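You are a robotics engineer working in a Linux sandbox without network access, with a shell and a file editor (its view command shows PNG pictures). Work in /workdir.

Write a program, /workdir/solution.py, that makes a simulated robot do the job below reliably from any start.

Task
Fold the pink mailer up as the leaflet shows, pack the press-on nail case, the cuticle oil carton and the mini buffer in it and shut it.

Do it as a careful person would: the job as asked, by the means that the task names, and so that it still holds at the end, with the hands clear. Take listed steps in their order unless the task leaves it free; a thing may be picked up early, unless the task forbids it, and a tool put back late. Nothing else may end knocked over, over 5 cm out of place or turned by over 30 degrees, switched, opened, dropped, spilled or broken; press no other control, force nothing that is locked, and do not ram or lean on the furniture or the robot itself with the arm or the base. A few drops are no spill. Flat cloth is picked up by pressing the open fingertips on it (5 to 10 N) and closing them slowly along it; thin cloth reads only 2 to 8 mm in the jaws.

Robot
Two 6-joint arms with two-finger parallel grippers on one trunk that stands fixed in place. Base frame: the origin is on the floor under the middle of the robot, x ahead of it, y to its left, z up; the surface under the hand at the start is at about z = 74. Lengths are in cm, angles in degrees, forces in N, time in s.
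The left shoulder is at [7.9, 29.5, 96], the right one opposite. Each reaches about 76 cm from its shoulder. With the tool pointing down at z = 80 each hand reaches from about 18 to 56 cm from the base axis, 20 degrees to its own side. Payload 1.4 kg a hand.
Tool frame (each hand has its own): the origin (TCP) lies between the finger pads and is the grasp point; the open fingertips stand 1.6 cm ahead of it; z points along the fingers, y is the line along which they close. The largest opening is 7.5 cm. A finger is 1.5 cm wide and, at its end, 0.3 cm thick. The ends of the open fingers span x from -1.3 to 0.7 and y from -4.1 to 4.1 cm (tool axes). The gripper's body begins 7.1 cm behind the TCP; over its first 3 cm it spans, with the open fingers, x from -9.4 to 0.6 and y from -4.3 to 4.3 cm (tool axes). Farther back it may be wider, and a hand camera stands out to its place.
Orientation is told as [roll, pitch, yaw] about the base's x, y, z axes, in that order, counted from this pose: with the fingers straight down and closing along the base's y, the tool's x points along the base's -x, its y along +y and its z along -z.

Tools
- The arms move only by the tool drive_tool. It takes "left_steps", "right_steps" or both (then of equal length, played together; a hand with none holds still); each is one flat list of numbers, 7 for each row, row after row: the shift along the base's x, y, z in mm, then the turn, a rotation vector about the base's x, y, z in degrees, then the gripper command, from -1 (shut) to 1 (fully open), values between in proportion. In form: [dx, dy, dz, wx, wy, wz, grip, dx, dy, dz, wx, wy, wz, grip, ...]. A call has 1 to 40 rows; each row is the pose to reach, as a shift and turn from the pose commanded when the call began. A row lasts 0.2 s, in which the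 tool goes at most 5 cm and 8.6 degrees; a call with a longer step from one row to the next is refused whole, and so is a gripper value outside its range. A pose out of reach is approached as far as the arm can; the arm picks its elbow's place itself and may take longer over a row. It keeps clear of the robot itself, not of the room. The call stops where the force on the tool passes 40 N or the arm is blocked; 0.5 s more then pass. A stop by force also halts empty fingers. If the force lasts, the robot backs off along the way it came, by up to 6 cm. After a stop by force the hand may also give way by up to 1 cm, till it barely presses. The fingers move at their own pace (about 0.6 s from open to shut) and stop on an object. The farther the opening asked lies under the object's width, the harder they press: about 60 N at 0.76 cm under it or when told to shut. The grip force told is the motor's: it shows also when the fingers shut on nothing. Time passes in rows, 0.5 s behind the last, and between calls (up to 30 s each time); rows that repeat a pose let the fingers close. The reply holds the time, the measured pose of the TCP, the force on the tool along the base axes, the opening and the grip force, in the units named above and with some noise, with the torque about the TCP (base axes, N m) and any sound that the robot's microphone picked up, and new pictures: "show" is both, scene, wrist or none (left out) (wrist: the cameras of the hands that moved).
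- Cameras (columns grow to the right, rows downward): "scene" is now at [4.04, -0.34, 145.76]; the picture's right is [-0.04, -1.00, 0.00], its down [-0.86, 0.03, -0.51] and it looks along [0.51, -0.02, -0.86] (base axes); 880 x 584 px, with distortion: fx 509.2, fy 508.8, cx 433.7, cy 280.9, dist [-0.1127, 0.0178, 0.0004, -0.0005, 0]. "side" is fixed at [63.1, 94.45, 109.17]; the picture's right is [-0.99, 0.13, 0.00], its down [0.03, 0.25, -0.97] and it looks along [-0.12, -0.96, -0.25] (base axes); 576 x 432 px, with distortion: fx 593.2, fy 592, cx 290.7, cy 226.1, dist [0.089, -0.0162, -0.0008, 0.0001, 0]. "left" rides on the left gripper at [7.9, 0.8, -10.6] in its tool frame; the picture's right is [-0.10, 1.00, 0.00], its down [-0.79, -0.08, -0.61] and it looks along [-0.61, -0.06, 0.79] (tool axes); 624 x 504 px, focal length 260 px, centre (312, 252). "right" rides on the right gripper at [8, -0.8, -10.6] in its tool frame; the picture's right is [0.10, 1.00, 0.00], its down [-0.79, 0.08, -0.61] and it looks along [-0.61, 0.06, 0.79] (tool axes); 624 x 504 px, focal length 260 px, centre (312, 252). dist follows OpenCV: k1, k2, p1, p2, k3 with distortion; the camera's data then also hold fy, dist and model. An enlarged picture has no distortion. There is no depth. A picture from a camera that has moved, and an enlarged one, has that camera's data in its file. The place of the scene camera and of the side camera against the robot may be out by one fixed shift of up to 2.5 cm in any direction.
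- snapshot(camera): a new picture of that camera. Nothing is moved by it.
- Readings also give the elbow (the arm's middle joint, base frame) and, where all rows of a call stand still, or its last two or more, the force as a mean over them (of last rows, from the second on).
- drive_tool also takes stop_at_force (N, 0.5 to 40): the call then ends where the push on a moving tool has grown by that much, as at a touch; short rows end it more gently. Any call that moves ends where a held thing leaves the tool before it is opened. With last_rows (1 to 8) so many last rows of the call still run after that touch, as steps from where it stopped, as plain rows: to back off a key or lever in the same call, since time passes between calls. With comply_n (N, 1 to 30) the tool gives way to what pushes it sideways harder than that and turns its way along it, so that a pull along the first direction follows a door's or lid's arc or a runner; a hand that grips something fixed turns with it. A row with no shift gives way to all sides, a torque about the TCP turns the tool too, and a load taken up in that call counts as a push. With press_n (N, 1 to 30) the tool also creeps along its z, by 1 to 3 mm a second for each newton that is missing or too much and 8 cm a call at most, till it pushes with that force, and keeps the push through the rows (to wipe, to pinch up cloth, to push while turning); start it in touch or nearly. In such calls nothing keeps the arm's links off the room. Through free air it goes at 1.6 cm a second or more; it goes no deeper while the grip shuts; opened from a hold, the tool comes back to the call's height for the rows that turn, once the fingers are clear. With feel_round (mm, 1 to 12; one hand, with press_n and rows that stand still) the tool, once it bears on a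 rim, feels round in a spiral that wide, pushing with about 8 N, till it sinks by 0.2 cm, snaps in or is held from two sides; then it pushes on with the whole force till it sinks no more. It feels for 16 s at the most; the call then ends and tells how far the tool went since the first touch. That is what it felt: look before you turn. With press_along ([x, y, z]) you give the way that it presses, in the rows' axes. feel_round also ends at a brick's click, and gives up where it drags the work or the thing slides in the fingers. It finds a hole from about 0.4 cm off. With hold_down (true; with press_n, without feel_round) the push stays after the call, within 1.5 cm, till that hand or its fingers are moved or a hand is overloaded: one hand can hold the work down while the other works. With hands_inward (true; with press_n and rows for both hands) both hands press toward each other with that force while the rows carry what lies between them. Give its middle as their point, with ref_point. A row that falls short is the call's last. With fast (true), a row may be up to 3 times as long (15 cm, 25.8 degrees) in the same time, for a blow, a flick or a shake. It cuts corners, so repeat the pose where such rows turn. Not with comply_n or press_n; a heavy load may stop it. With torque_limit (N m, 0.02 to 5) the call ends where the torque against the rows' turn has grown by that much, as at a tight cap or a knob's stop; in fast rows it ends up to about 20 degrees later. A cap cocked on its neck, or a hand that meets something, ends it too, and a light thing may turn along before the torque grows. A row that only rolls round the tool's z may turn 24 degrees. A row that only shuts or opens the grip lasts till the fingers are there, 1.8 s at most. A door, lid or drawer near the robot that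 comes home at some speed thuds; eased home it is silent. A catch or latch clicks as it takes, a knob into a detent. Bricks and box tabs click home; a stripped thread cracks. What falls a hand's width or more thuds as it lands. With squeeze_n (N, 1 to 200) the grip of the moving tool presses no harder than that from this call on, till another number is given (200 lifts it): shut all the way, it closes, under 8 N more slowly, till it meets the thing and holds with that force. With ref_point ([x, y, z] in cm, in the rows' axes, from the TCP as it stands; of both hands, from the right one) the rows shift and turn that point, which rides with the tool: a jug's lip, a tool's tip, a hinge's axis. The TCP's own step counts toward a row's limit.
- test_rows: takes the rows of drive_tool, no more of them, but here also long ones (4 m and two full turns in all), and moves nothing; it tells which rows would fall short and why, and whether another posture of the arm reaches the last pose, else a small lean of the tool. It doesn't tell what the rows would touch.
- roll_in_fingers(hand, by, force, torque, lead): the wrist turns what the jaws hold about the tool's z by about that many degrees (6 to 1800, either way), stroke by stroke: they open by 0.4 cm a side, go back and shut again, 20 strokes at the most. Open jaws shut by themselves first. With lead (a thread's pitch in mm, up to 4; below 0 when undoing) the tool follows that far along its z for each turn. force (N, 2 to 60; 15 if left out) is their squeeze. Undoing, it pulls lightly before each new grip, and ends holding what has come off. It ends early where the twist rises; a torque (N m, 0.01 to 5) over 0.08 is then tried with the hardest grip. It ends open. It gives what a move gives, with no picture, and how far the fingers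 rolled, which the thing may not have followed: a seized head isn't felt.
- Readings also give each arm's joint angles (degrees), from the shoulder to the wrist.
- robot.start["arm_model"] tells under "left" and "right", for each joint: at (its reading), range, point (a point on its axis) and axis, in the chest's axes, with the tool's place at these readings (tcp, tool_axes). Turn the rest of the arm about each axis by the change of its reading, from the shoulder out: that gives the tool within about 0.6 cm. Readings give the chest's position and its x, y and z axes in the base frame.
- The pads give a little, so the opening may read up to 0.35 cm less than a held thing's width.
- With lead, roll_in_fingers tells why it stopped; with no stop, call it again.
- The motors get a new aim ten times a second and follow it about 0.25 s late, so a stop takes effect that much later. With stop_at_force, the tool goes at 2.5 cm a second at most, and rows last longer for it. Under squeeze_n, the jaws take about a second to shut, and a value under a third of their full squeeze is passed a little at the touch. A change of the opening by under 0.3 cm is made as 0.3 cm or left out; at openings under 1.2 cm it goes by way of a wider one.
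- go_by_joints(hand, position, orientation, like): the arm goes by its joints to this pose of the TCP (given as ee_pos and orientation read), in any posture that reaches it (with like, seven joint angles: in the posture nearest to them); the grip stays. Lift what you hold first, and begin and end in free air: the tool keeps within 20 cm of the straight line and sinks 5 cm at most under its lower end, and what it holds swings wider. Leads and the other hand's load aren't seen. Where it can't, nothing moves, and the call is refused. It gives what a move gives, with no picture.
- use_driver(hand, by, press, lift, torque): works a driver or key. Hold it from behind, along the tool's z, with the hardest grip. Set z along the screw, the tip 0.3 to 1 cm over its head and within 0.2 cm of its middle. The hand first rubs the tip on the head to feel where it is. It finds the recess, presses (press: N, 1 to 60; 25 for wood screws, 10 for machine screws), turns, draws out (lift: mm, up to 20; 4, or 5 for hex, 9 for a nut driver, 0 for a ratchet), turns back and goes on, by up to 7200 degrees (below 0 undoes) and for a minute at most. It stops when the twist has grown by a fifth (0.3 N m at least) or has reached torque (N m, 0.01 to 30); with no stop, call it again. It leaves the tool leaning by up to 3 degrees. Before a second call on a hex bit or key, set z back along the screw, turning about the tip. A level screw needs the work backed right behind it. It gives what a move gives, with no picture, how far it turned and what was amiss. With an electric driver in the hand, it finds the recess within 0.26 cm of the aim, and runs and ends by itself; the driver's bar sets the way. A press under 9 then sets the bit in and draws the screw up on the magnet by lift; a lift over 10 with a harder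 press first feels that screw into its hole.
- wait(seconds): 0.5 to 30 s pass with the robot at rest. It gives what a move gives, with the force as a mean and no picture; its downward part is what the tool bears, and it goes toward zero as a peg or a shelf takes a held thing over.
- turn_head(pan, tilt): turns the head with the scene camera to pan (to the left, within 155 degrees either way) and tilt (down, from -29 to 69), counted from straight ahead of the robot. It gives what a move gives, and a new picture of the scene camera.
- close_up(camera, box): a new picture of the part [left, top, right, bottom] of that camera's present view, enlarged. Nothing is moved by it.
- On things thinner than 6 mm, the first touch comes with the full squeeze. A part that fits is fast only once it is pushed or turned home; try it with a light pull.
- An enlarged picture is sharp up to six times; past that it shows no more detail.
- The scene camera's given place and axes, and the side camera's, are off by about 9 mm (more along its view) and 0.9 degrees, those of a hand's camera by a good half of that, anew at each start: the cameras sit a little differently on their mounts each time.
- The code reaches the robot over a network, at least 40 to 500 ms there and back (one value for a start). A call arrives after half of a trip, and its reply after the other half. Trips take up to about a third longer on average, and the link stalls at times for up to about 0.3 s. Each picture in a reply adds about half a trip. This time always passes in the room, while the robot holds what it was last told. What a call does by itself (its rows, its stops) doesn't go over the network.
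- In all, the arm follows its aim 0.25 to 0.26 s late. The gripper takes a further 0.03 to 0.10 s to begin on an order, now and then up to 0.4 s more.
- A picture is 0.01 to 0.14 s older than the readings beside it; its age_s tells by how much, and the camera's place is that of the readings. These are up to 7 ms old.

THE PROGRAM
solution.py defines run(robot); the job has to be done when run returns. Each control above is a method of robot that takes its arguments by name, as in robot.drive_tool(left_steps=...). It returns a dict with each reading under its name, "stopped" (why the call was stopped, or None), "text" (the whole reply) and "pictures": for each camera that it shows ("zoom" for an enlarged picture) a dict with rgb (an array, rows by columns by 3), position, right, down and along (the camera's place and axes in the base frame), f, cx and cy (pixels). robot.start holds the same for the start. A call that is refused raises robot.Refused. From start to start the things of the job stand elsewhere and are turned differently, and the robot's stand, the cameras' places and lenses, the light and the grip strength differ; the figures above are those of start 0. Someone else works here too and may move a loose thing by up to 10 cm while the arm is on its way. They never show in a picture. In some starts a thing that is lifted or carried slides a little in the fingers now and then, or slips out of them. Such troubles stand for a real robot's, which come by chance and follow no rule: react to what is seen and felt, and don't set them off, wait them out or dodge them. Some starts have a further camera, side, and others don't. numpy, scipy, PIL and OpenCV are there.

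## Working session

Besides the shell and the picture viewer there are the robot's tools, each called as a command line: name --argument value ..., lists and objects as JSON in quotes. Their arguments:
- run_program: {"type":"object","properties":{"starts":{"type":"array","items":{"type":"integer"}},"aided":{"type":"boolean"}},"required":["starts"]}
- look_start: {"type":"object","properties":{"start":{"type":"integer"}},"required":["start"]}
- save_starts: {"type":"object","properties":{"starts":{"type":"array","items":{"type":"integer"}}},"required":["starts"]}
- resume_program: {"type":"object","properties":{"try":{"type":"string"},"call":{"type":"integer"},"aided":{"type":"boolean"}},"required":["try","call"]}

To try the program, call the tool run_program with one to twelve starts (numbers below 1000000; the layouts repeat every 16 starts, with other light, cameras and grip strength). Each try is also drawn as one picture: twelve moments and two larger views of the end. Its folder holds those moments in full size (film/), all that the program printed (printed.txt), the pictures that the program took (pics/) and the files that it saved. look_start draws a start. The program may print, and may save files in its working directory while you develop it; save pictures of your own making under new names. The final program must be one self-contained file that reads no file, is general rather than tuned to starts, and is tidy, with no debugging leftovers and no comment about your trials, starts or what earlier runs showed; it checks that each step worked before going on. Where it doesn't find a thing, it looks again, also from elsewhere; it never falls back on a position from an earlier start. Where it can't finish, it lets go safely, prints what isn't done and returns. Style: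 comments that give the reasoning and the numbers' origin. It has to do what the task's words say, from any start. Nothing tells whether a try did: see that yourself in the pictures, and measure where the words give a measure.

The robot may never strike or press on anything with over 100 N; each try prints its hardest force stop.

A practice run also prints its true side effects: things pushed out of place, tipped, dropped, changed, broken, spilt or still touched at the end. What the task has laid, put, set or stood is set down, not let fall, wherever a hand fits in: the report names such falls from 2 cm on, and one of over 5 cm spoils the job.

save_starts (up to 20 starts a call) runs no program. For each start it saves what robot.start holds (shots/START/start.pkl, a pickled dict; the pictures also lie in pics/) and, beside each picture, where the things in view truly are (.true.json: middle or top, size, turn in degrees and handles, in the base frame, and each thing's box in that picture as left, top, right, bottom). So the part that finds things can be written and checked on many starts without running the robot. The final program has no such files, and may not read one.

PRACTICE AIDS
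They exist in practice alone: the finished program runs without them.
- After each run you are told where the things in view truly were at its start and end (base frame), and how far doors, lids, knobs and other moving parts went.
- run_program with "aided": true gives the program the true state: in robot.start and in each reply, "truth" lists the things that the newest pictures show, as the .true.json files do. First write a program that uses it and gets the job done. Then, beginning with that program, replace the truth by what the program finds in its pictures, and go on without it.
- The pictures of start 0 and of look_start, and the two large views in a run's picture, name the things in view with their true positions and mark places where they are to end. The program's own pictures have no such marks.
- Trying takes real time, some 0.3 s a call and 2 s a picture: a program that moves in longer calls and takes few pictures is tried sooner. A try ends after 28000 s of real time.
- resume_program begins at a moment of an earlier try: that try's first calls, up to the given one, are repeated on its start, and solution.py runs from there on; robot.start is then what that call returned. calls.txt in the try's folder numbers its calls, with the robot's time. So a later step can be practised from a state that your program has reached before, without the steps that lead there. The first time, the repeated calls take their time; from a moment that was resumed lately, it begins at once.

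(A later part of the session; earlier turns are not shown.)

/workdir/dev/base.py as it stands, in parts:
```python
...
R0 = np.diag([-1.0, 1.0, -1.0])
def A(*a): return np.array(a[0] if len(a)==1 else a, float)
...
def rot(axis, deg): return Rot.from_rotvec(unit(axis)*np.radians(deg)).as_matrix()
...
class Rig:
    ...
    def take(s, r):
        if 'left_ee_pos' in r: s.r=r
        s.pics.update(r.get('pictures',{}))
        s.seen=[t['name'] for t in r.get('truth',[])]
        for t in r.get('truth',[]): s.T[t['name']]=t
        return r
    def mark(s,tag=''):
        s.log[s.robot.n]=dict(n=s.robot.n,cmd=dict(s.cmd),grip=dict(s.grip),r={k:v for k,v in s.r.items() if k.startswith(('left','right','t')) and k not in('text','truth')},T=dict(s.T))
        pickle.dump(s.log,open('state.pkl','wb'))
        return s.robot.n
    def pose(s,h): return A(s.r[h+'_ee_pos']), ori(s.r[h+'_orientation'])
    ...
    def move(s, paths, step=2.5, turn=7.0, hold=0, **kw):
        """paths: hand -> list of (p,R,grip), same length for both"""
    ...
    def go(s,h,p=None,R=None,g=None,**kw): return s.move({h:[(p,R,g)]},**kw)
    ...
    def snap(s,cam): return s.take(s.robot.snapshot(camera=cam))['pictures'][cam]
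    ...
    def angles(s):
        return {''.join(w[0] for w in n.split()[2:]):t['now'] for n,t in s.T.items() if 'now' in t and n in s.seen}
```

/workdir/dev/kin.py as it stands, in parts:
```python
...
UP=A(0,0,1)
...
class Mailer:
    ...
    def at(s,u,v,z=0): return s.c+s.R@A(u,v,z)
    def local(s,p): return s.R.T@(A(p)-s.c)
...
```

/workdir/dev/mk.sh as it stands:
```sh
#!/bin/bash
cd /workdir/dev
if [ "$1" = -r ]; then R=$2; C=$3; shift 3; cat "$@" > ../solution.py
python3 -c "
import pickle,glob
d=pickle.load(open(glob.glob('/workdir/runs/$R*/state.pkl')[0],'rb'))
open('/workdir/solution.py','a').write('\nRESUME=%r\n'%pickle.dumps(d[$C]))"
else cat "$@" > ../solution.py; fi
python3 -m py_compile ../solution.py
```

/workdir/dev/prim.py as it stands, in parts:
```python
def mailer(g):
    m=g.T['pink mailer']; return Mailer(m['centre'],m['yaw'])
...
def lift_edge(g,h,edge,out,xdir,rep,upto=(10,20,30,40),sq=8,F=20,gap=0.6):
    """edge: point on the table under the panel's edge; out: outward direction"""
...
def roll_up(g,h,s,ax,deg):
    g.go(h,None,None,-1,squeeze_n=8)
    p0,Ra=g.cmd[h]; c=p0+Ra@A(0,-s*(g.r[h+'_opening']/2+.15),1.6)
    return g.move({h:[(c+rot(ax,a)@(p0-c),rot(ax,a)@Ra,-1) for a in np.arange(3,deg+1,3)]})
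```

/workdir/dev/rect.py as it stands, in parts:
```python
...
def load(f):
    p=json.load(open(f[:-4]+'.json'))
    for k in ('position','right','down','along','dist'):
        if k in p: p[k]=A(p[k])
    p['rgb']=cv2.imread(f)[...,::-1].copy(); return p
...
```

```bash
cd /workdir; cat dev/base.py; cat dev/kin.py; cat dev/prim.py; cat dev/e2.py
```

```text
import numpy as np, cv2, json, pickle
from scipy.spatial.transform import Rotation as Rot, Slerp
np.set_printoptions(precision=2, suppress=True, linewidth=200)
R0 = np.diag([-1.0, 1.0, -1.0])
def A(*a): return np.array(a[0] if len(a)==1 else a, float)
def unit(v): v=A(v); return v/np.linalg.norm(v)
def rot(axis, deg): return Rot.from_rotvec(unit(axis)*np.radians(deg)).as_matrix()
def rv(R): return np.degrees(Rot.from_matrix(R).as_rotvec())
def ori(o): return Rot.from_euler('xyz', o, degrees=True).as_matrix() @ R0
def to_ori(R): return Rot.from_matrix(R @ R0).as_euler('xyz', degrees=True)
def frame(z, x):
    z=unit(z); x=A(x); x=unit(x-z*(x@z)); return np.c_[x, np.cross(z,x), z]
def project(pic, P):
    P=np.atleast_2d(P)-pic['position']
    z=P@pic['along']; x=P@pic['right']/z; y=P@pic['down']/z
    if 'dist' in pic:
        k1,k2,p1,p2,k3=pic['dist']; r=x*x+y*y; g=1+k1*r+k2*r*r+k3*r**3
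        x,y=x*g+2*p1*x*y+p2*(r+2*x*x), y*g+p1*(r+2*y*y)+2*p2*x*y
    return np.c_[pic['f']*x+pic['cx'], pic.get('fy',pic['f'])*y+pic['cy']]
def extra(r):
    return ' / '.join(l for l in r['text'].split('\n') if not l.startswith(('t:','left_','right_','chest','head pan','left joints allow','right joints allow','picture','truth','stops so far')) and l.strip())
RESUME=None
class Counter:
    def __init__(s,robot,n=0): s._r=robot; s.n=n; s.start=robot.start; s.Refused=robot.Refused
    def __getattr__(s,k):
        f=getattr(s._r,k)
        def call(**kw):
            s.n+=1; return f(**kw)
        return call
class Rig:
    def __init__(s, robot, cmd=None):
        s.robot=Counter(robot); s.r=robot.start; s.T={}; s.log={}
        if RESUME:
            st=pickle.loads(RESUME); s.robot.n=st['n']; s.cmd=st['cmd']; s.grip=st['grip']; s.r=st['r']; s.T=st['T']; s.pics={}; s.take(robot.start); return
        s.cmd=cmd or {h:s.pose(h) for h in ('left','right')}
        s.grip={h:float(np.clip(s.r[h+'_opening']/3.75-1,-1,1)) for h in ('left','right')}
        s.pics=dict(s.r.get('pictures',{})); s.take(s.r)
    def take(s, r):
        if 'left_ee_pos' in r: s.r=r
        s.pics.update(r.get('pictures',{}))
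        s.seen=[t['name'] for t in r.get('truth',[])]
        for t in r.get('truth',[]): s.T[t['name']]=t
        return r
    def mark(s,tag=''):
        s.log[s.robot.n]=dict(n=s.robot.n,cmd=dict(s.cmd),grip=dict(s.grip),r={k:v for k,v in s.r.items() if k.startswith(('left','right','t')) and k not in('text','truth')},T=dict(s.T))
        pickle.dump(s.log,open('state.pkl','wb'))
        return s.robot.n
    def pose(s,h): return A(s.r[h+'_ee_pos']), ori(s.r[h+'_orientation'])
    def force(s,h): return A(s.r[h+'_ft_force'])
    def move(s, paths, step=2.5, turn=7.0, hold=0, **kw):
        """paths: hand -> list of (p,R,grip), same length for both"""
        hs=list(paths); n=len(paths[hs[0]]); rows={h:[] for h in hs}
        last={h:(*s.cmd[h], s.grip[h]) for h in hs}
        for i in range(n):
            k=1
            tg={}
            for h in hs:
                w=paths[h][i]; p=last[h][0] if w[0] is None else A(w[0]); R=last[h][1] if w[1] is None else w[1]
                g=w[2] if len(w)>2 and w[2] is not None else last[h][2]
                tg[h]=(p,R,g)
                k=max(k,int(np.ceil(np.linalg.norm(p-last[h][0])/step)), int(np.ceil(np.linalg.norm(rv(R@last[h][1].T))/turn)))
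            for h in hs:
                p0,Ra,g0=last[h]; p,R,g=tg[h]; w=np.radians(rv(R@Ra.T))
                for j in range(1,k+1): rows[h].append((p0+(p-p0)*j/k, Rot.from_rotvec(w*j/k).as_matrix()@Ra, g))
                last[h]=tg[h]
        for h in hs: rows[h]+= [rows[h][-1]]*hold
        N=len(rows[hs[0]])
        for a in range(0,N,40):
            args={}
            for h in hs:
                p0,Ra=s.cmd[h]
                args[h+'_steps']=[float(v) for p,R,g in rows[h][a:a+40] for v in (*((p-p0)*10),*rv(R@Ra.T),g)]
            k2=dict(kw)
            if a+40<N: k2.pop('show',None)
            r=s.take(s.robot.drive_tool(**args,**k2))
            for h in hs:
                p,R,g=rows[h][a:a+40][-1]; s.cmd[h]=(p,R); s.grip[h]=g
            ex=extra(r)
            if ex: print('   >>',ex)
            if r['stopped'] or 'short by' in ex or 'approached' in ex:
                r['short']=True
                if r['stopped']: print('STOPPED',r['stopped'])
                for h in hs: s.cmd[h]=s.pose(h)
                return r
        return r
    def go(s,h,p=None,R=None,g=None,**kw): return s.move({h:[(p,R,g)]},**kw)
    def press(s,h,force,step=0.4,n=15,d=(0,0,-1)):
        d=unit(d)
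        for i in range(n):
            f=-s.force(h)@d
            if f>force-1 and i: return True
            s.go(h,s.cmd[h][0]+d*min(step,max(0.15,(force-f)/15)))
        return False
    def zoom(s,cam,P,half):
        c=project(s.pics[cam],A(P))[0]; H,W=s.pics[cam]['rgb'].shape[:2]
        hh=half*H/W
        x=np.clip(c[0],half,W-half); y=np.clip(c[1],hh,H-hh)
        return s.take(s.robot.close_up(camera=cam,box=[int(x-half),int(y-hh),int(x+half),int(y+hh)]))['pictures']['zoom']
    def snap(s,cam): return s.take(s.robot.snapshot(camera=cam))['pictures'][cam]
    def say(s,tag,hs=('left','right')):
        out=f"{tag} t={s.r['t']}"
        for h in hs:
            p,R=s.pose(h); out+=f" | {h[0]} p={p} dp={p-s.cmd[h][0]} dr={rv(R@s.cmd[h][1].T).round(1)} F={s.force(h)} o={s.r[h+'_opening']}"
        print(out)
    def angles(s):
        return {''.join(w[0] for w in n.split()[2:]):t['now'] for n,t in s.T.items() if 'now' in t and n in s.seen}
LIM=A([[-148,173],[-88,118],[2,175],[-88,88],[2,178],[-118,118]])
def ik(h,p,R):
    """returns joints (6), margin (deg, <0 infeasible), points shoulder, elbow, j4, wrist"""
    sg=1 if h=='right' else -1
    b=A(6,-30*sg,96); W=A(p)-16.63*R[:,2]-4.39*R[:,0]
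    az=np.arctan2(W[1]-b[1],W[0]-b[0]); er=A(np.cos(az),np.sin(az),0); et=A(-er[1],er[0],0); ez=A(0,0,1)
    z=R[:,2]; ph=np.arctan2(-z[2],z@er); lat=np.arcsin(np.clip(z@et,-1,1))
    d=er*np.cos(ph)-ez*np.sin(ph); up=er*np.sin(ph)+ez*np.cos(ph)
    J4=W-7.39*d; S=b+2*er; r=(J4-S)@er; hh=(J4-S)[2]; L=np.hypot(r,hh)
    a1,a2,off=26.4,np.hypot(24.5,6),np.arctan2(6,24.5)
    over=L-(a1+a2); L=min(L,a1+a2-1e-6)
    al=np.arccos(np.clip((a1*a1+L*L-a2*a2)/(2*a1*L),-1,1)); be=np.arccos(np.clip((a1*a1+a2*a2-L*L)/(2*a1*a2),-1,1))
    q2=np.pi/2-np.arctan2(hh,r)-al; q3=np.pi-be+off; q4=ph-q2-(q3-np.pi/2)
    x0=-up; q6=np.arctan2(np.cross(x0,R[:,0])@z,x0@R[:,0])
    q=np.degrees([sg*az,q2,q3,q4,np.pi/2-sg*lat,sg*q6])
    m=min((q-LIM[:,0]).min(),(LIM[:,1]-q).min(),-over*8)
    return q,m,A([S,S+a1*(er*np.sin(q2)+ez*np.cos(q2)),J4,W])
UP=A(0,0,1)
def tool(lean_dir,lean,xdir):
    l=np.radians(lean); return frame(-UP*np.cos(l)-unit(lean_dir)*np.sin(l),xdir)
class Mailer:
    def __init__(s,c,yaw):
        s.c=A(c[0],c[1],74); s.R=rot(UP,yaw); s.u,s.v=s.R[:,0],s.R[:,1]; s.yaw=yaw
    def at(s,u,v,z=0): return s.c+s.R@A(u,v,z)
    def local(s,p): return s.R.T@(A(p)-s.c)
def tcp_for(tip,R,local=(0,0,1.6)): return A(tip)-R@A(local)
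def low_for(tip,R,op=0):
    """TCP that puts the lowest corner of the finger ends at the height of tip, their middle over tip"""
    p=tcp_for(tip,R); return p+UP*(0.6*abs(R[2,0])+(0.3+op/2)*abs(R[2,1]))
def hand_spheres(h,p,R,op=0):
    """rough cover of hand, wrist and forearm: rows x,y,z,r"""
    q,m,(S,E,J4,W)=ik(h,p,R)
    L=[(0,s*op/2,0.9,0.7) for s in (-1,1)]+[(-1,s*(op/2+.3),-1.6,1.6) for s in (-1,1)]
    L+=[(x,s*(op/2+1),-4.8,1.4) for s in (-1,1) for x in (-0.6,-3,-5.5)]+[(-8.5,s*(op/2+1),-5.8,1) for s in (-1,1)]
    L+=[(x,y,-7.6,1.4) for x in (-0.7,-4.4,-8.5) for y in (-3,0,3)]
    L+=[(-4.4,0,z,3) for z in (-10,-12.5,-15,-17.5)]+[(8.5,0.8*(1 if h=='left' else -1),-12.0,1.6),(5,0,-12.4,.6),(2,0,-12.4,.6)]
    L=A(L); P=p+L[:,:3]@R.T
    d=unit(W-J4); n=unit(np.cross(J4-S,E-S)); out=np.cross(n,d); out=out*np.sign(np.cross(UP,W-S)@np.cross(d,out)+1e-9)*-1
    X=[(*(W+out*5.5),3.2),(*(J4+out*4),3.2),(*J4,4)]+[(*(J4+(E-J4)*t),4) for t in (.25,.5,.75,1)]
    return np.r_[np.c_[P,L[:,3]],A(X)]
def mailer(g):
    m=g.T['pink mailer']; return Mailer(m['centre'],m['yaw'])
def og(o): return float(np.clip(o/3.75-1,-1,1))
def lift_edge(g,h,edge,out,xdir,rep,upto=(10,20,30,40),sq=8,F=20,gap=0.6):
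    """edge: point on the table under the panel's edge; out: outward direction"""
    R=tool(out,4,xdir); s=np.sign(R[:,1]@out); ax=np.cross(out,UP)
    def outer():
        p,R=g.pose(h); return p+R@A(0,s*(g.r[h+'_opening']/2+0.15),1.6)
    p=edge+out*gap-R@A(0,s*3.75,1.6)
    g.move({h:[(p+UP*8,R,1),(p+UP*1.0,R,1)]},hold=1,squeeze_n=200)
    e=p+UP-g.pose(h)[0]; e[2]=0; g.go(h,g.cmd[h][0]+e*1.2)
    g.press(h,F); rep('down')
    z0=outer()[2]; T0=A(g.r[h+'_ft_torque'])@ax; log=[]
    for i in range(20):
        p,R=g.cmd[h]; c=p+R@A(0,s*3.9,1.6); Q=rot(ax,0.75)
        g.go(h,c+Q@(p-c),Q@R)
        T=A(g.r[h+'_ft_torque'])@ax
        log.append((float((outer()[2]-z0).round(2)),float(T.round(2))))
        if T<T0-0.4: break
    print('level',T0,log)
    o=7.5-gap-0.8
    g.go(h,None,None,og(o),hold=2); rep('closed'); print('mark',g.mark())
    return s,ax
def roll_up(g,h,s,ax,deg):
    g.go(h,None,None,-1,squeeze_n=8)
    p0,Ra=g.cmd[h]; c=p0+Ra@A(0,-s*(g.r[h+'_opening']/2+.15),1.6)
    return g.move({h:[(c+rot(ax,a)@(p0-c),rot(ax,a)@Ra,-1) for a in np.arange(3,deg+1,3)]})
def run(robot):
    g=Rig(robot); M=mailer(g)
    h='right'
    def tip(h): p,R=g.pose(h); return M.local(p+R[:,2]*1.6)
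    def rep(t):
        a=g.angles(); print(t,tip(h),g.r[h+'_opening'],g.r[h+'_grasp_force'],[a.get(k) for k in ('fw','rfe')],g.T['pink mailer']['centre'],g.T['pink mailer']['tilt'])
    g.go('left',A(25,45,100),R0,1,show='scene')
    s,ax=lift_edge(g,h,M.at(14.95,-8.3),M.u,-M.v,rep)
    roll_up(g,h,s,ax,54); rep('rolled')
    g.go(h,None,None,1,hold=2); p,R=g.cmd[h]; g.go(h,p+UP*8,show='both'); rep('away')
    g.take(robot.wait(seconds=5)); rep('later'); print('mark',g.mark())
    def pose(a,r):
        M=mailer(g); d=M.u*np.cos(np.radians(a))+UP*np.sin(np.radians(a)); R=frame(-d,-M.v)
        return tcp_for(M.at(9.5,-8.6,0.15)+d*r,R),R
    for goal in (60,75,90,105,120,135):
        a=max(g.angles()['rfe'],33)
        g.move({h:[(*pose(a,8),og(4)),(*pose(a,2.7),og(4))]},hold=1)
        g.go(h,None,None,-1,hold=3,squeeze_n=20); rep(' pinch')
        g.move({h:[pose(b,2.7) for b in np.linspace(a,goal,8)]},hold=1); rep(f'bent {goal}')
        g.go(h,None,None,1,hold=3); rep(' open')
        g.go(h,*pose(goal,9),show='scene'); rep(' away')
    g.take(robot.wait(seconds=30)); rep('later')
    g.take(robot.wait(seconds=30)); rep('later')
```

```bash
cd /workdir; head -30 runs/016_start9/printed.txt | cut -c1-600; ls runs/016_start9 runs/016_start9/pics; ls start0 start0/pics; cat start0/pics/000_scene.true.json 2>/dev/null | head -c 3000
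```

```text
down [11.87 -8.08 -0.12] 7.48 0.1 [0.0, -0.0] [48.3, -21.2, 74.1] 0
level 0.687485700841026 [(0.0, 0.55), (-0.01, 0.33), (-0.01, 0.08)]
closed [11.86 -8.01 -0.16] 6.28 12.1 [-0.0, 0.5] [48.3, -21.3, 74.2] 0
mark 21
rolled [10.48 -8.18  0.82] 1.96 0.1 [0.0, 7.6] [48.1, -21.7, 74.2] 0
away [10.58 -8.52  6.15] 7.48 0.1 [0.0, 7.6] [47.9, -21.4, 74.2] 0
later [10.56 -8.7   6.2 ] 7.48 0.1 [0.0, 7.6] [47.9, -21.4, 74.2] 0
mark 25
   >> right hand out of reach, approached as far as the arm can: row 16 (row 16: joint 4 at its end (1 is at the shoulder); short by 0.4 cm and 3.0 degrees)
 pinch [16.39 -8.78  4.67] 0.0 0.1 [0.0, 7.6] [47.9, -21.4, 74.2] 0
bent 60 [10.57 -9.14  2.1 ] 0.0 0.1 [0.0, 7.6] [47.9, -21.4, 74.2] 0
 open [10.2  -9.06  2.69] 7.48 0.0 [-0.0, -0.0] [47.8, -21.8, 74.2] 0
 away [13.87 -8.66  6.86] 7.52 0.1 [-0.0, 5.8] [47.7, -21.8, 74.2] 0
   >> right hand out of reach, approached as far as the arm can: row 4 (row 4: joint 4 at its end (1 is at the shoulder); short by 1.2 cm and 6.0 degrees)
 pinch [16.11 -8.75  5.8 ] 0.0 0.0 [-0.0, 5.8] [47.7, -21.8, 74.2] 0
bent 75 [10.78 -9.15  1.93] 0.0 0.0 [-0.0, 5.6] [47.7, -21.7, 74.2] 0
 open [10.86 -9.13  1.94] 7.52 0.0 [-0.0, 4.2] [47.6, -21.8, 74.2] 0
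 away [11.94 -9.23  7.43] 7.52 0.0 [-0.0, 5.6] [47.6, -21.8, 74.2] 0
   >> right hand out of reach, approached as far as the arm can: row 6 (row 6: joint 4 at its end (1 is at the shoulder); short by 0.7 cm and 4.0 degrees)
 pinch [16.49 -9.13  4.75] 0.0 0.1 [-0.0, 5.6] [47.6, -21.8, 74.2] 0
bent 90 [ 9.83 -9.33  2.07] 0.0 0.0 [-0.0, 5.6] [47.6, -21.8, 74.2] 0
 open [ 9.97 -9.35  2.07] 7.48 0.1 [-0.0, 5.6] [47.6, -21.8, 74.2] 0
 away [ 9.98 -9.18  7.97] 7.48 0.1 [-0.0, 5.6] [47.6, -21.8, 74.2] 0
   >> right hand out of reach, approached as far as the arm can: row 9 (row 9: joint 4 at its end (1 is at the shoulder); short by 0.7 cm and 4.0 degrees)
 pinch [16.26 -9.15  4.76] 0.08 0.1 [-0.0, 5.6] [47.6, -21.8, 74.2] 0
bent 105 [ 9.09 -9.41  2.54] 0.08 0.0 [-0.0, 5.6] [47.6, -21.8, 74.2] 0
 open [ 9.23 -9.31  2.56] 7.52 0.0 [-0.0, 5.6] [47.6, -21.8, 74.2] 0
 away [ 7.65 -9.31  7.97] 7.52 0.1 [-0.0, 5.6] [47.6, -21.8, 74.2] 0
   >> right hand out of reach, approached as far as the arm can: row 11 (row 11: joint 4 at its end (1 is at the shoulder); short by 0.8 cm and 4.0 degrees)
 pinch [16.14 -9.01  5.27] 0.0 33.5 [-0.0, 5.6] [47.6, -21.8, 74.2] 0
runs/016_start9:
calls.txt
film
film.png
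pics
printed.txt
solution.py
state.pkl

runs/016_start9/pics:
000_left.json
000_left.png
000_right.json
000_right.png
000_scene.json
000_scene.png
000_side.json
000_side.png
001_scene.json
001_scene.png
030_right.json
030_right.png
030_scene.json
030_scene.png
038_scene.json
038_scene.png
044_scene.json
044_scene.png
051_scene.json
051_scene.png
058_scene.json
058_scene.png
065_scene.json
065_scene.png
072_scene.json
072_scene.png
start0:
pics

start0/pics:
000_left.json
000_left.png
000_right.json
000_right.png
000_scene.json
000_scene.png
000_side.json
000_side.png
```

View /workdir/start0/pics/000_scene.png

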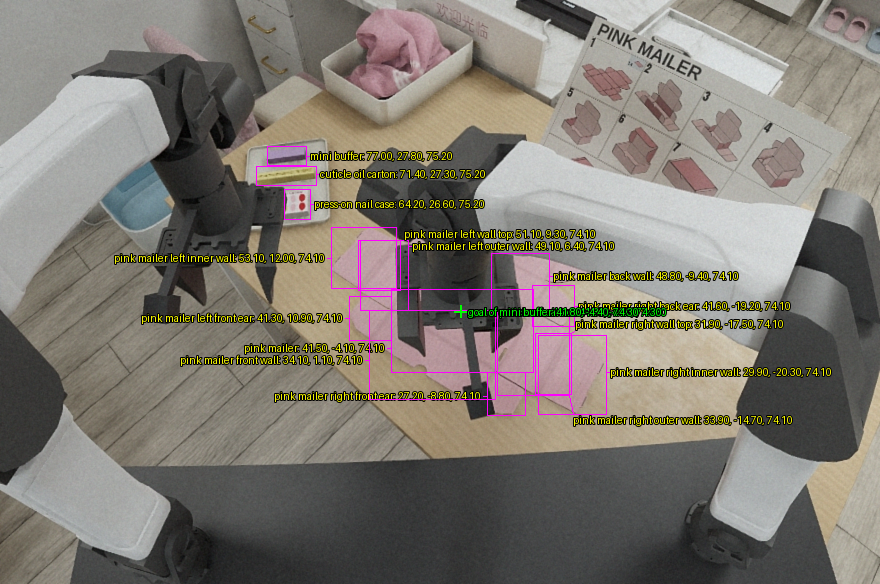

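View /workdir/v/rect.png

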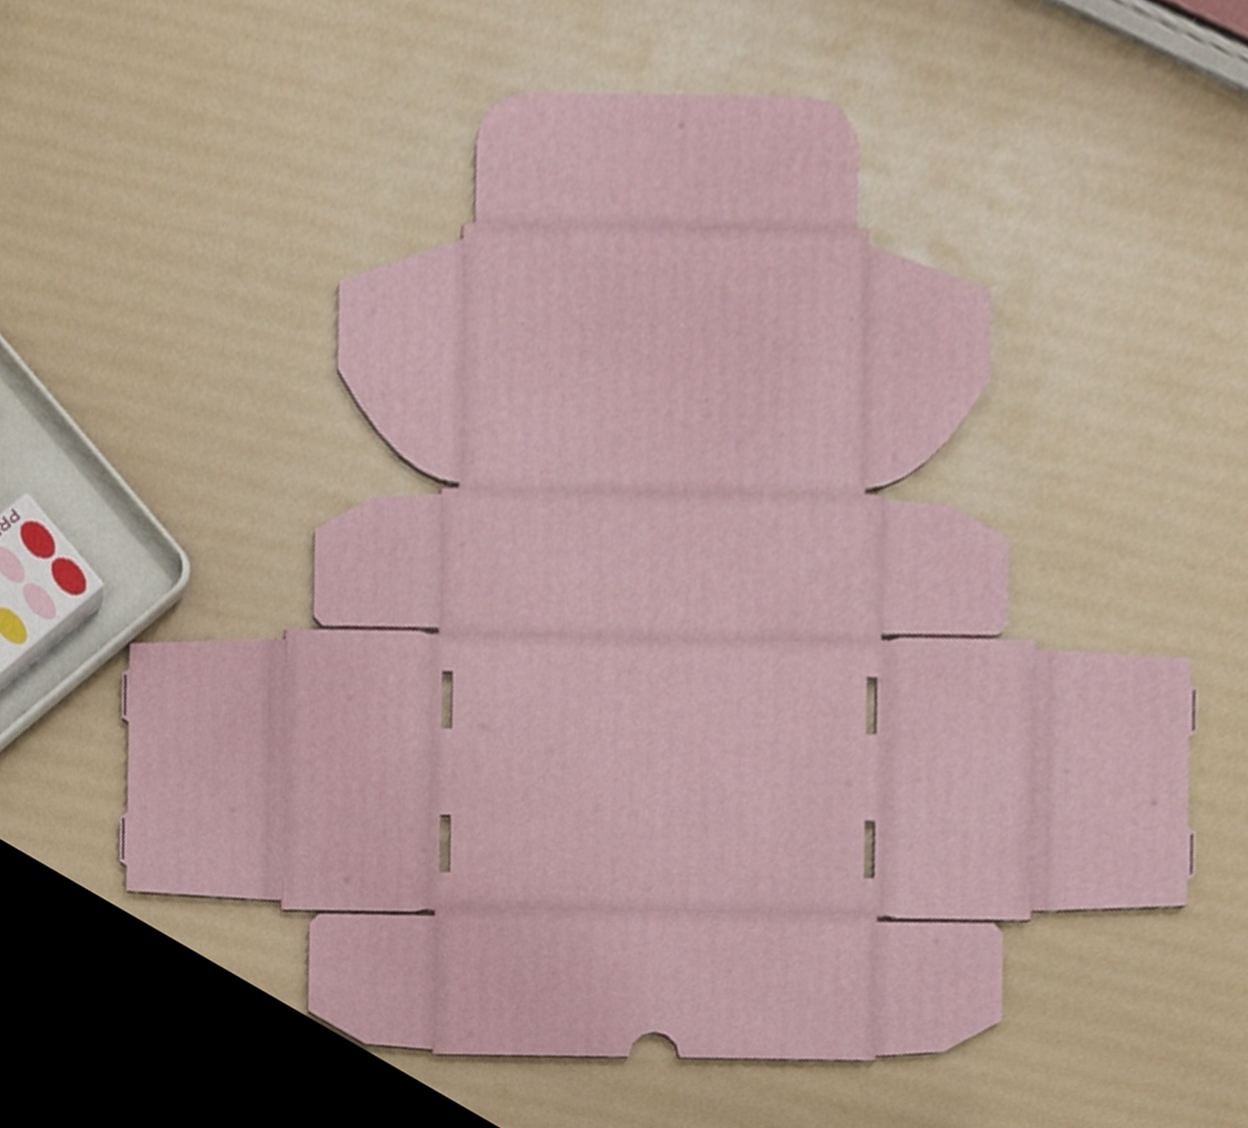

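```bash
cd /workdir/dev; cat > e2.py <<'EOF'
def run(robot):
    g=Rig(robot); M=mailer(g)
    h='right'
    def tip(h): p,R=g.pose(h); return M.local(p+R[:,2]*1.6)
    def rep(t):
        a=g.angles(); print(t,tip(h),g.r[h+'_opening'],g.r[h+'_grasp_force'],[a.get(k) for k in ('row','rwt','riw')],g.T['pink mailer']['centre'],g.T['pink mailer']['tilt'])
    g.move({'left':[(A(25,45,100),R0,1)],'right':[(A(22,-45,100),R0,1)]},show='scene')
    s,ax=lift_edge(g,h,M.at(22.85,0),M.u,-M.v,rep)
    g.go(h,None,None,-1,squeeze_n=8)
    p0,Ra=g.cmd[h]; c=p0+Ra@A(0,-s*(g.r[h+'_opening']/2+.15),1.6)
    for b in range(0,70,10):
        r=g.move({h:[(c+rot(ax,a)@(p0-c),rot(ax,a)@Ra,-1) for a in np.arange(b+2.5,b+10.1,2.5)]}); rep(f'roll {b+10}')
        if r.get('short'): break
    g.snap('scene')
    g.go(h,None,None,1,hold=2); rep('open'); p,R=g.cmd[h]; g.go(h,p+UP*8,show='both'); rep('away')
    g.take(robot.wait(seconds=10)); rep('later'); print('mark',g.mark())
EOF
./mk.sh base.py kin.py prim.py e2.py
```

```text
(no output)
```

run_program --starts '[12]' --aided true

```text
start 12: the program ran to its end; ended at 57 s after 27 calls; force stops 0; side effects: nail mailer right inner is still touched; picture: runs/017_start12/film.png
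truly, at the start (base frame, cm): pink mailer middle [37.9, -7.5, 74.1], turned -111.0 degrees; press-on nail case middle [72.3, 16.5, 75.2], turned -54.0 degrees; pink mailer inside top [38.2, -7.6, 74.3], turned -111.0 degrees; cuticle oil carton middle [66.5, 12.3, 75.2], turned -54.0 degrees; mini buffer middle [61.9, 9.1, 75.2], turned -54.0 degrees; pink mailer front wall middle [29.5, -4.2, 74.1], turned to 0.0 degrees (shut 90.0, open 0.0); pink mailer right front ear middle [25.2, -15.5, 74.1], turned to -0.0 degrees (shut 90.0, open 0.0); pink mailer right outer wall middle [33.2, -19.6, 74.1], turned to -0.0 degrees (shut 90.0, open 0.0); pink mailer right wall top middle [31.9, -22.8, 74.1], turned to 0.0 degrees (shut 90.0, open 0.0); pink mailer left front ear middle [33.9, 7.1, 74.1], turned to -0.0 degrees (shut 90.0, open 0.0); pink mailer left inner wall middle [45.1, 11.1, 74.1], turned to 0.0 degrees (shut 90.0, open 0.0); pink mailer back wall middle [46.3, -10.7, 74.1], turned to -0.0 degrees (shut 90.0, open 0.0); pink mailer left wall top middle [43.8, 7.9, 74.1], turned to 0.0 degrees (shut 90.0, open 0.0); pink mailer right back ear middle [41.8, -22.0, 74.1], turned to 0.0 degrees (shut 90.0, open 0.0); pink mailer right inner wall middle [30.7, -26.0, 74.1], turned to 0.0 degrees (shut 90.0, open 0.0); pink mailer left outer wall middle [42.6, 4.7, 74.1], turned to -0.0 degrees (shut 90.0, open 0.0)
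truly, at the end (base frame, cm): pink mailer middle [37.7, -7.4, 74.2], turned -112.0 degrees; press-on nail case middle [72.3, 16.5, 75.2], turned -54.0 degrees; pink mailer inside top [38.0, -7.5, 74.4], turned -112.0 degrees; cuticle oil carton middle [66.5, 12.3, 75.2], turned -54.0 degrees; mini buffer middle [61.9, 9.1, 75.2], turned -54.0 degrees; pink mailer right wall top middle [31.6, -22.7, 74.2], turned to -4.7 degrees (shut 90.0, open 0.0); pink mailer right inner wall middle [30.3, -25.9, 74.1], turned to 5.5 degrees (shut 90.0, open 0.0); pink mailer right outer wall middle [32.9, -19.5, 74.3], turned to -1.1 degrees (shut 90.0, open 0.0); pink mailer right back ear middle [41.5, -21.9, 74.3], turned to 0.0 degrees (shut 90.0, open 0.0); pink mailer right front ear middle [24.9, -15.4, 74.3], turned to 0.0 degrees (shut 90.0, open 0.0); pink mailer right lid wing middle [50.4, -24.3, 74.3], turned to 0.0 degrees (shut 90.0, open 0.0); pink mailer back wall middle [46.1, -10.7, 74.2], turned to -0.0 degrees (shut 90.0, open 0.0); pink mailer front wall middle [29.3, -4.1, 74.2], turned to 0.0 degrees (shut 90.0, open 0.0); pink mailer lid middle [54.4, -14.0, 74.2], turned to 0.0 degrees (shut 90.0, open 0.0); pink mailer left outer wall middle [42.4, 4.7, 74.2], turned to 0.2 degrees (shut 90.0, open 0.0); pink mailer left back ear middle [50.4, 0.6, 74.2], turned to 0.1 degrees (shut 90.0, open 0.0)
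truly, parts that move: pink mailer front wall turns from 90 (shut) to 0 (open) degrees: 0 at the start, 0 to 0 on the way, 0 at the end; pink mailer right front ear turns from 90 (shut) to 0 (open) degrees: -0 at the start, -0 to -0 on the way, 0 at the end; pink mailer right outer wall turns from 90 (shut) to 0 (open) degrees: -0 at the start, -1.1 to -0 on the way, -1.1 at the end; pink mailer right wall top turns from 90 (shut) to 0 (open) degrees: 0 at the start, -4.7 to 10.9 on the way, -4.7 at the end; pink mailer left front ear turns from 90 (shut) to 0 (open) degrees: -0 at the start, -0 to -0 on the way, -0 at the end; pink mailer left inner wall turns from 90 (shut) to 0 (open) degrees: 0 at the start, 0 to 0 on the way, 0 at the end; pink mailer back wall turns from 90 (shut) to 0 (open) degrees: -0 at the start, -0 to -0 on the way, -0 at the end; pink mailer left wall top turns from 90 (shut) to 0 (open) degrees: 0 at the start, 0 to 0 on the way, 0 at the end
down [19.5   0.33  0.15] 7.49 0.0 [-0.0, 0.0, 0.0] [37.9, -7.5, 74.1] 0
level 0.6791628903009491 [(-0.01, 0.66), (-0.01, 0.58), (-0.01, 0.05)]
closed [19.53  0.31  0.05] 6.34 12.2 [-0.1, 0.1, 0.5] [37.9, -7.4, 74.2] 0
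mark 15
roll 10 [19.51  0.3   0.6 ] 6.3 4.9 [-0.1, 1.6, 8.2] [37.9, -7.4, 74.2] 0
roll 20 [19.41  0.34  1.3 ] 6.27 4.3 [-0.1, 7.3, 13.4] [37.9, -7.4, 74.2] 0
roll 30 [19.19  0.32  1.99] 6.24 3.7 [-0.0, 9.9, 21.6] [37.9, -7.4, 74.1] 0
roll 40 [18.92  0.29  2.64] 6.2 5.8 [-0.0, 10.9, 31.0] [37.9, -7.4, 74.1] 0
roll 50 [18.44  0.33  3.21] 6.11 3.9 [-0.0, 10.7, 42.2] [37.9, -7.4, 74.2] 0
roll 60 [18.12  0.17  3.27] 4.95 0.0 [-0.0, -2.0, 16.0] [37.9, -7.3, 74.2] 0
   >> right hand out of reach, approached as far as the arm can: row 2 (row 2: joint 4 at its end (1 is at the shoulder); short by 0.4 cm and 3.0 degrees)
roll 70 [18.14  0.    2.52] 2.67 0.1 [-0.0, -1.4, 13.5] [37.7, -7.4, 74.2] 0
open [19.22  0.04  4.39] 7.36 0.0 [-1.1, -4.7, 5.5] [37.7, -7.4, 74.2] 0
   >> right hand out of reach, approached as far as the arm can: row 1 (row 1: joint 4 at its end (1 is at the shoulder); short by 1.1 cm and 0.0 degrees)
away [19.23  0.01  4.47] 7.42 0.1 [-1.1, -4.7, 5.5] [37.7, -7.4, 74.2] 0
later [19.23  0.    4.47] 7.42 0.0 [-1.1, -4.7, 5.5] [37.7, -7.4, 74.2] 0
mark 26
```

```bash
cd /workdir/dev; cat > e2.py <<'EOF'
def run(robot):
    g=Rig(robot); M=mailer(g)
    h='right'
    def tip(h): p,R=g.pose(h); return M.local(p+R[:,2]*1.6)
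    def rep(t):
        a=g.angles(); print(t,tip(h),g.r[h+'_opening'],g.r[h+'_grasp_force'],[a.get(k) for k in ('row','rwt','riw')],g.T['pink mailer']['centre'],g.T['pink mailer']['tilt'])
    g.snap('scene')
    s=np.sign(g.cmd[h][1][:,1]@M.u); ax=np.cross(M.u,UP)
    roll_up(g,h,s,ax,48); rep('rolled')
    p,R=g.cmd[h]
    g.go(h,p+UP*0.5,None,1,hold=2); rep('open'); g.go(h,p+UP*6,R,show='scene'); rep('away')
    g.take(robot.wait(seconds=3)); rep('later')
    g.take(robot.wait(seconds=30)); rep('later'); print('mark',g.mark())
EOF
./mk.sh -r 017 15 base.py kin.py prim.py e2.py
```

```text
(no output)
```

resume_program --try "017_start12" --call 15 --aided true

```text
start 12: the program ran to its end; ended at 72 s after 7 calls; force stops 0; side effects: none; picture: runs/018_start12/film.png
truly, at the start (base frame, cm): pink mailer middle [37.9, -7.5, 74.1], turned -111.0 degrees; press-on nail case middle [72.3, 16.5, 75.2], turned -54.0 degrees; pink mailer inside top [38.2, -7.6, 74.3], turned -111.0 degrees; cuticle oil carton middle [66.5, 12.3, 75.2], turned -54.0 degrees; mini buffer middle [61.9, 9.1, 75.2], turned -54.0 degrees; pink mailer front wall middle [29.5, -4.2, 74.1], turned to 0.0 degrees (shut 90.0, open 0.0); pink mailer right front ear middle [25.2, -15.5, 74.1], turned to -0.0 degrees (shut 90.0, open 0.0); pink mailer right outer wall middle [33.2, -19.6, 74.1], turned to -0.0 degrees (shut 90.0, open 0.0); pink mailer right wall top middle [31.9, -22.8, 74.1], turned to 0.0 degrees (shut 90.0, open 0.0); pink mailer left front ear middle [33.9, 7.1, 74.1], turned to -0.0 degrees (shut 90.0, open 0.0); pink mailer left inner wall middle [45.1, 11.1, 74.1], turned to 0.0 degrees (shut 90.0, open 0.0); pink mailer back wall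 middle [46.3, -10.7, 74.1], turned to -0.0 degrees (shut 90.0, open 0.0); pink mailer left wall top middle [43.8, 7.9, 74.1], turned to 0.0 degrees (shut 90.0, open 0.0); pink mailer right back ear middle [41.8, -22.0, 74.1], turned to 0.0 degrees (shut 90.0, open 0.0); pink mailer right inner wall middle [30.7, -26.0, 74.1], turned to 0.0 degrees (shut 90.0, open 0.0); pink mailer left outer wall middle [42.6, 4.7, 74.1], turned to -0.0 degrees (shut 90.0, open 0.0)
truly, at the end (base frame, cm): pink mailer middle [37.9, -7.4, 74.2], turned -111.0 degrees; press-on nail case middle [72.3, 16.5, 75.2], turned -54.0 degrees; pink mailer inside top [38.3, -7.5, 74.3], turned -111.0 degrees; cuticle oil carton middle [66.5, 12.3, 75.2], turned -54.0 degrees; mini buffer middle [61.9, 9.1, 75.2], turned -54.0 degrees; pink mailer right inner wall middle [30.7, -25.8, 74.9], turned to 14.7 degrees (shut 90.0, open 0.0); pink mailer right wall top middle [31.9, -22.7, 74.2], turned to 0.0 degrees (shut 90.0, open 0.0); pink mailer right outer wall middle [33.2, -19.5, 74.2], turned to -0.0 degrees (shut 90.0, open 0.0); pink mailer right back ear middle [41.8, -21.9, 74.2], turned to 0.0 degrees (shut 90.0, open 0.0); pink mailer right front ear middle [25.2, -15.4, 74.2], turned to 0.0 degrees (shut 90.0, open 0.0); pink mailer right lid wing middle [50.7, -24.2, 74.2], turned to 0.0 degrees (shut 90.0, open 0.0); pink mailer back wall middle [46.4, -10.6, 74.2], turned to -0.0 degrees (shut 90.0, open 0.0); pink mailer front wall middle [29.5, -4.1, 74.2], turned to 0.0 degrees (shut 90.0, open 0.0); pink mailer lid middle [54.6, -13.9, 74.2], turned to 0.0 degrees (shut 90.0, open 0.0); pink mailer left outer wall middle [42.6, 4.8, 74.2], turned to 0.0 degrees (shut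 90.0, open 0.0); pink mailer left back ear middle [50.6, 0.7, 74.2], turned to 0.1 degrees (shut 90.0, open 0.0)
truly, parts that move: pink mailer front wall turns from 90 (shut) to 0 (open) degrees: 0 at the start, 0 to 0 on the way, 0 at the end; pink mailer right front ear turns from 90 (shut) to 0 (open) degrees: -0 at the start, -0 to -0 on the way, 0 at the end; pink mailer right outer wall turns from 90 (shut) to 0 (open) degrees: -0 at the start, -0.1 to -0 on the way, -0 at the end; pink mailer right wall top turns from 90 (shut) to 0 (open) degrees: 0 at the start, 0 to 10.9 on the way, 0 at the end; pink mailer left front ear turns from 90 (shut) to 0 (open) degrees: -0 at the start, -0 to -0 on the way, -0 at the end; pink mailer left inner wall turns from 90 (shut) to 0 (open) degrees: 0 at the start, 0 to 0 on the way, 0 at the end; pink mailer back wall turns from 90 (shut) to 0 (open) degrees: -0 at the start, -0 to -0 on the way, -0 at the end; pink mailer left wall top turns from 90 (shut) to 0 (open) degrees: 0 at the start, 0 to 0 on the way, 0 at the end
rolled [18.66  0.36  3.08] 6.14 4.4 [-0.0, 10.9, 39.7] [37.9, -7.4, 74.1] 0
open [19.01  0.32  3.61] 7.46 0.2 [-0.0, 0.0, 14.7] [37.9, -7.4, 74.2] 0
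away [18.57  0.27  5.71] 7.49 0.2 [-0.0, 0.0, 14.7] [37.9, -7.4, 74.2] 0
later [18.64  0.15  5.83] 7.49 0.0 [-0.0, 0.0, 14.7] [37.9, -7.4, 74.2] 0
later [18.64  0.15  5.84] 7.49 0.1 [-0.0, 0.0, 14.7] [37.9, -7.4, 74.2] 0
mark 20
```

```bash
cd /workdir
cat dev/rect.py; ls shots/0 shots/0/pics; python3 - <<'EOF'
import json
d=json.load(open('/workdir/shots/0/pics/000_scene.true.json'))
print(type(d)); 
for t in (d if isinstance(d,list) else d.get('things',[]))[:4]: print(t)
print([t['name'] for t in d])
EOF
```

```text
from base import *
import glob
def load(f):
    p=json.load(open(f[:-4]+'.json'))
    for k in ('position','right','down','along','dist'):
        if k in p: p[k]=A(p[k])
    p['rgb']=cv2.imread(f)[...,::-1].copy(); return p
if __name__=='__main__':
    y=np.radians(-82); c=A(38.7,-20.9,74.25)
    u=A(np.cos(y),np.sin(y),0); v=A(-np.sin(y),np.cos(y),0)
    S=24
    X,Y=np.meshgrid(np.arange(-26*S,26*S)/S,np.arange(32*S,-15*S,-1)/S)
    P=c+X.reshape(-1,1)*u+Y.reshape(-1,1)*v
    p=load('/workdir/runs/003_start4/pics/030_zoom.png')
    q=project(p,P).astype(np.float32).reshape(*X.shape,2)
    im=cv2.remap(p['rgb'][...,::-1].copy(),q,None,cv2.INTER_CUBIC)
    cv2.imwrite('/workdir/v/rect.png',im)
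shots/0:
pics
start.pkl

shots/0/pics:
000_left.json
000_left.png
000_left.true.json
000_right.json
000_right.png
000_right.true.json
000_scene.json
000_scene.png
000_scene.true.json
000_side.json
000_side.png
000_side.true.json
<class 'dict'>
{'name': 'pink mailer', 'centre': [41.5, -4.1, 74.1], 'size': [19.6, 11.8, 0.3], 'yaw': -126.0, 'tilt': 0, 'foot_top_z': [74.0, 74.3], 'box': [391, 289, 533, 372]}
{'name': 'press-on nail case', 'centre': [64.2, 26.6, 75.2], 'size': [8.5, 5.2, 1.6], 'yaw': 96.0, 'tilt': 0, 'foot_top_z': [74.4, 76.0], 'box': [284, 189, 310, 219]}
{'name': 'pink mailer inside', 'top': [41.8, -4.4, 74.3], 'size': [15.2, 9.1], 'yaw': -126.0}
{'name': 'cuticle oil carton', 'centre': [71.4, 27.3, 75.2], 'size': [11.0, 1.8, 1.7], 'yaw': 96.0, 'tilt': 0, 'foot_top_z': [74.4, 76.1], 'box': [256, 166, 316, 185]}Traceback (most recent call last):
  File "<stdin>", line 5, in <module>
TypeError: string indices must be integers, not 'str'
```

```bash
cd /workdir/dev; cat > e3.py <<'EOF'
def run(robot):
    g=Rig(robot)
    g.move({'left':[(A(14,58,103),R0,1)],'right':[(A(14,-58,103),R0,1)]},step=4)
    for pan,tilt in ((-25,62),(15,55),(0,-25)): g.take(robot.turn_head(pan=pan,tilt=tilt))
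EOF
./mk.sh base.py kin.py prim.py e3.py
```

```text
(no output)
```

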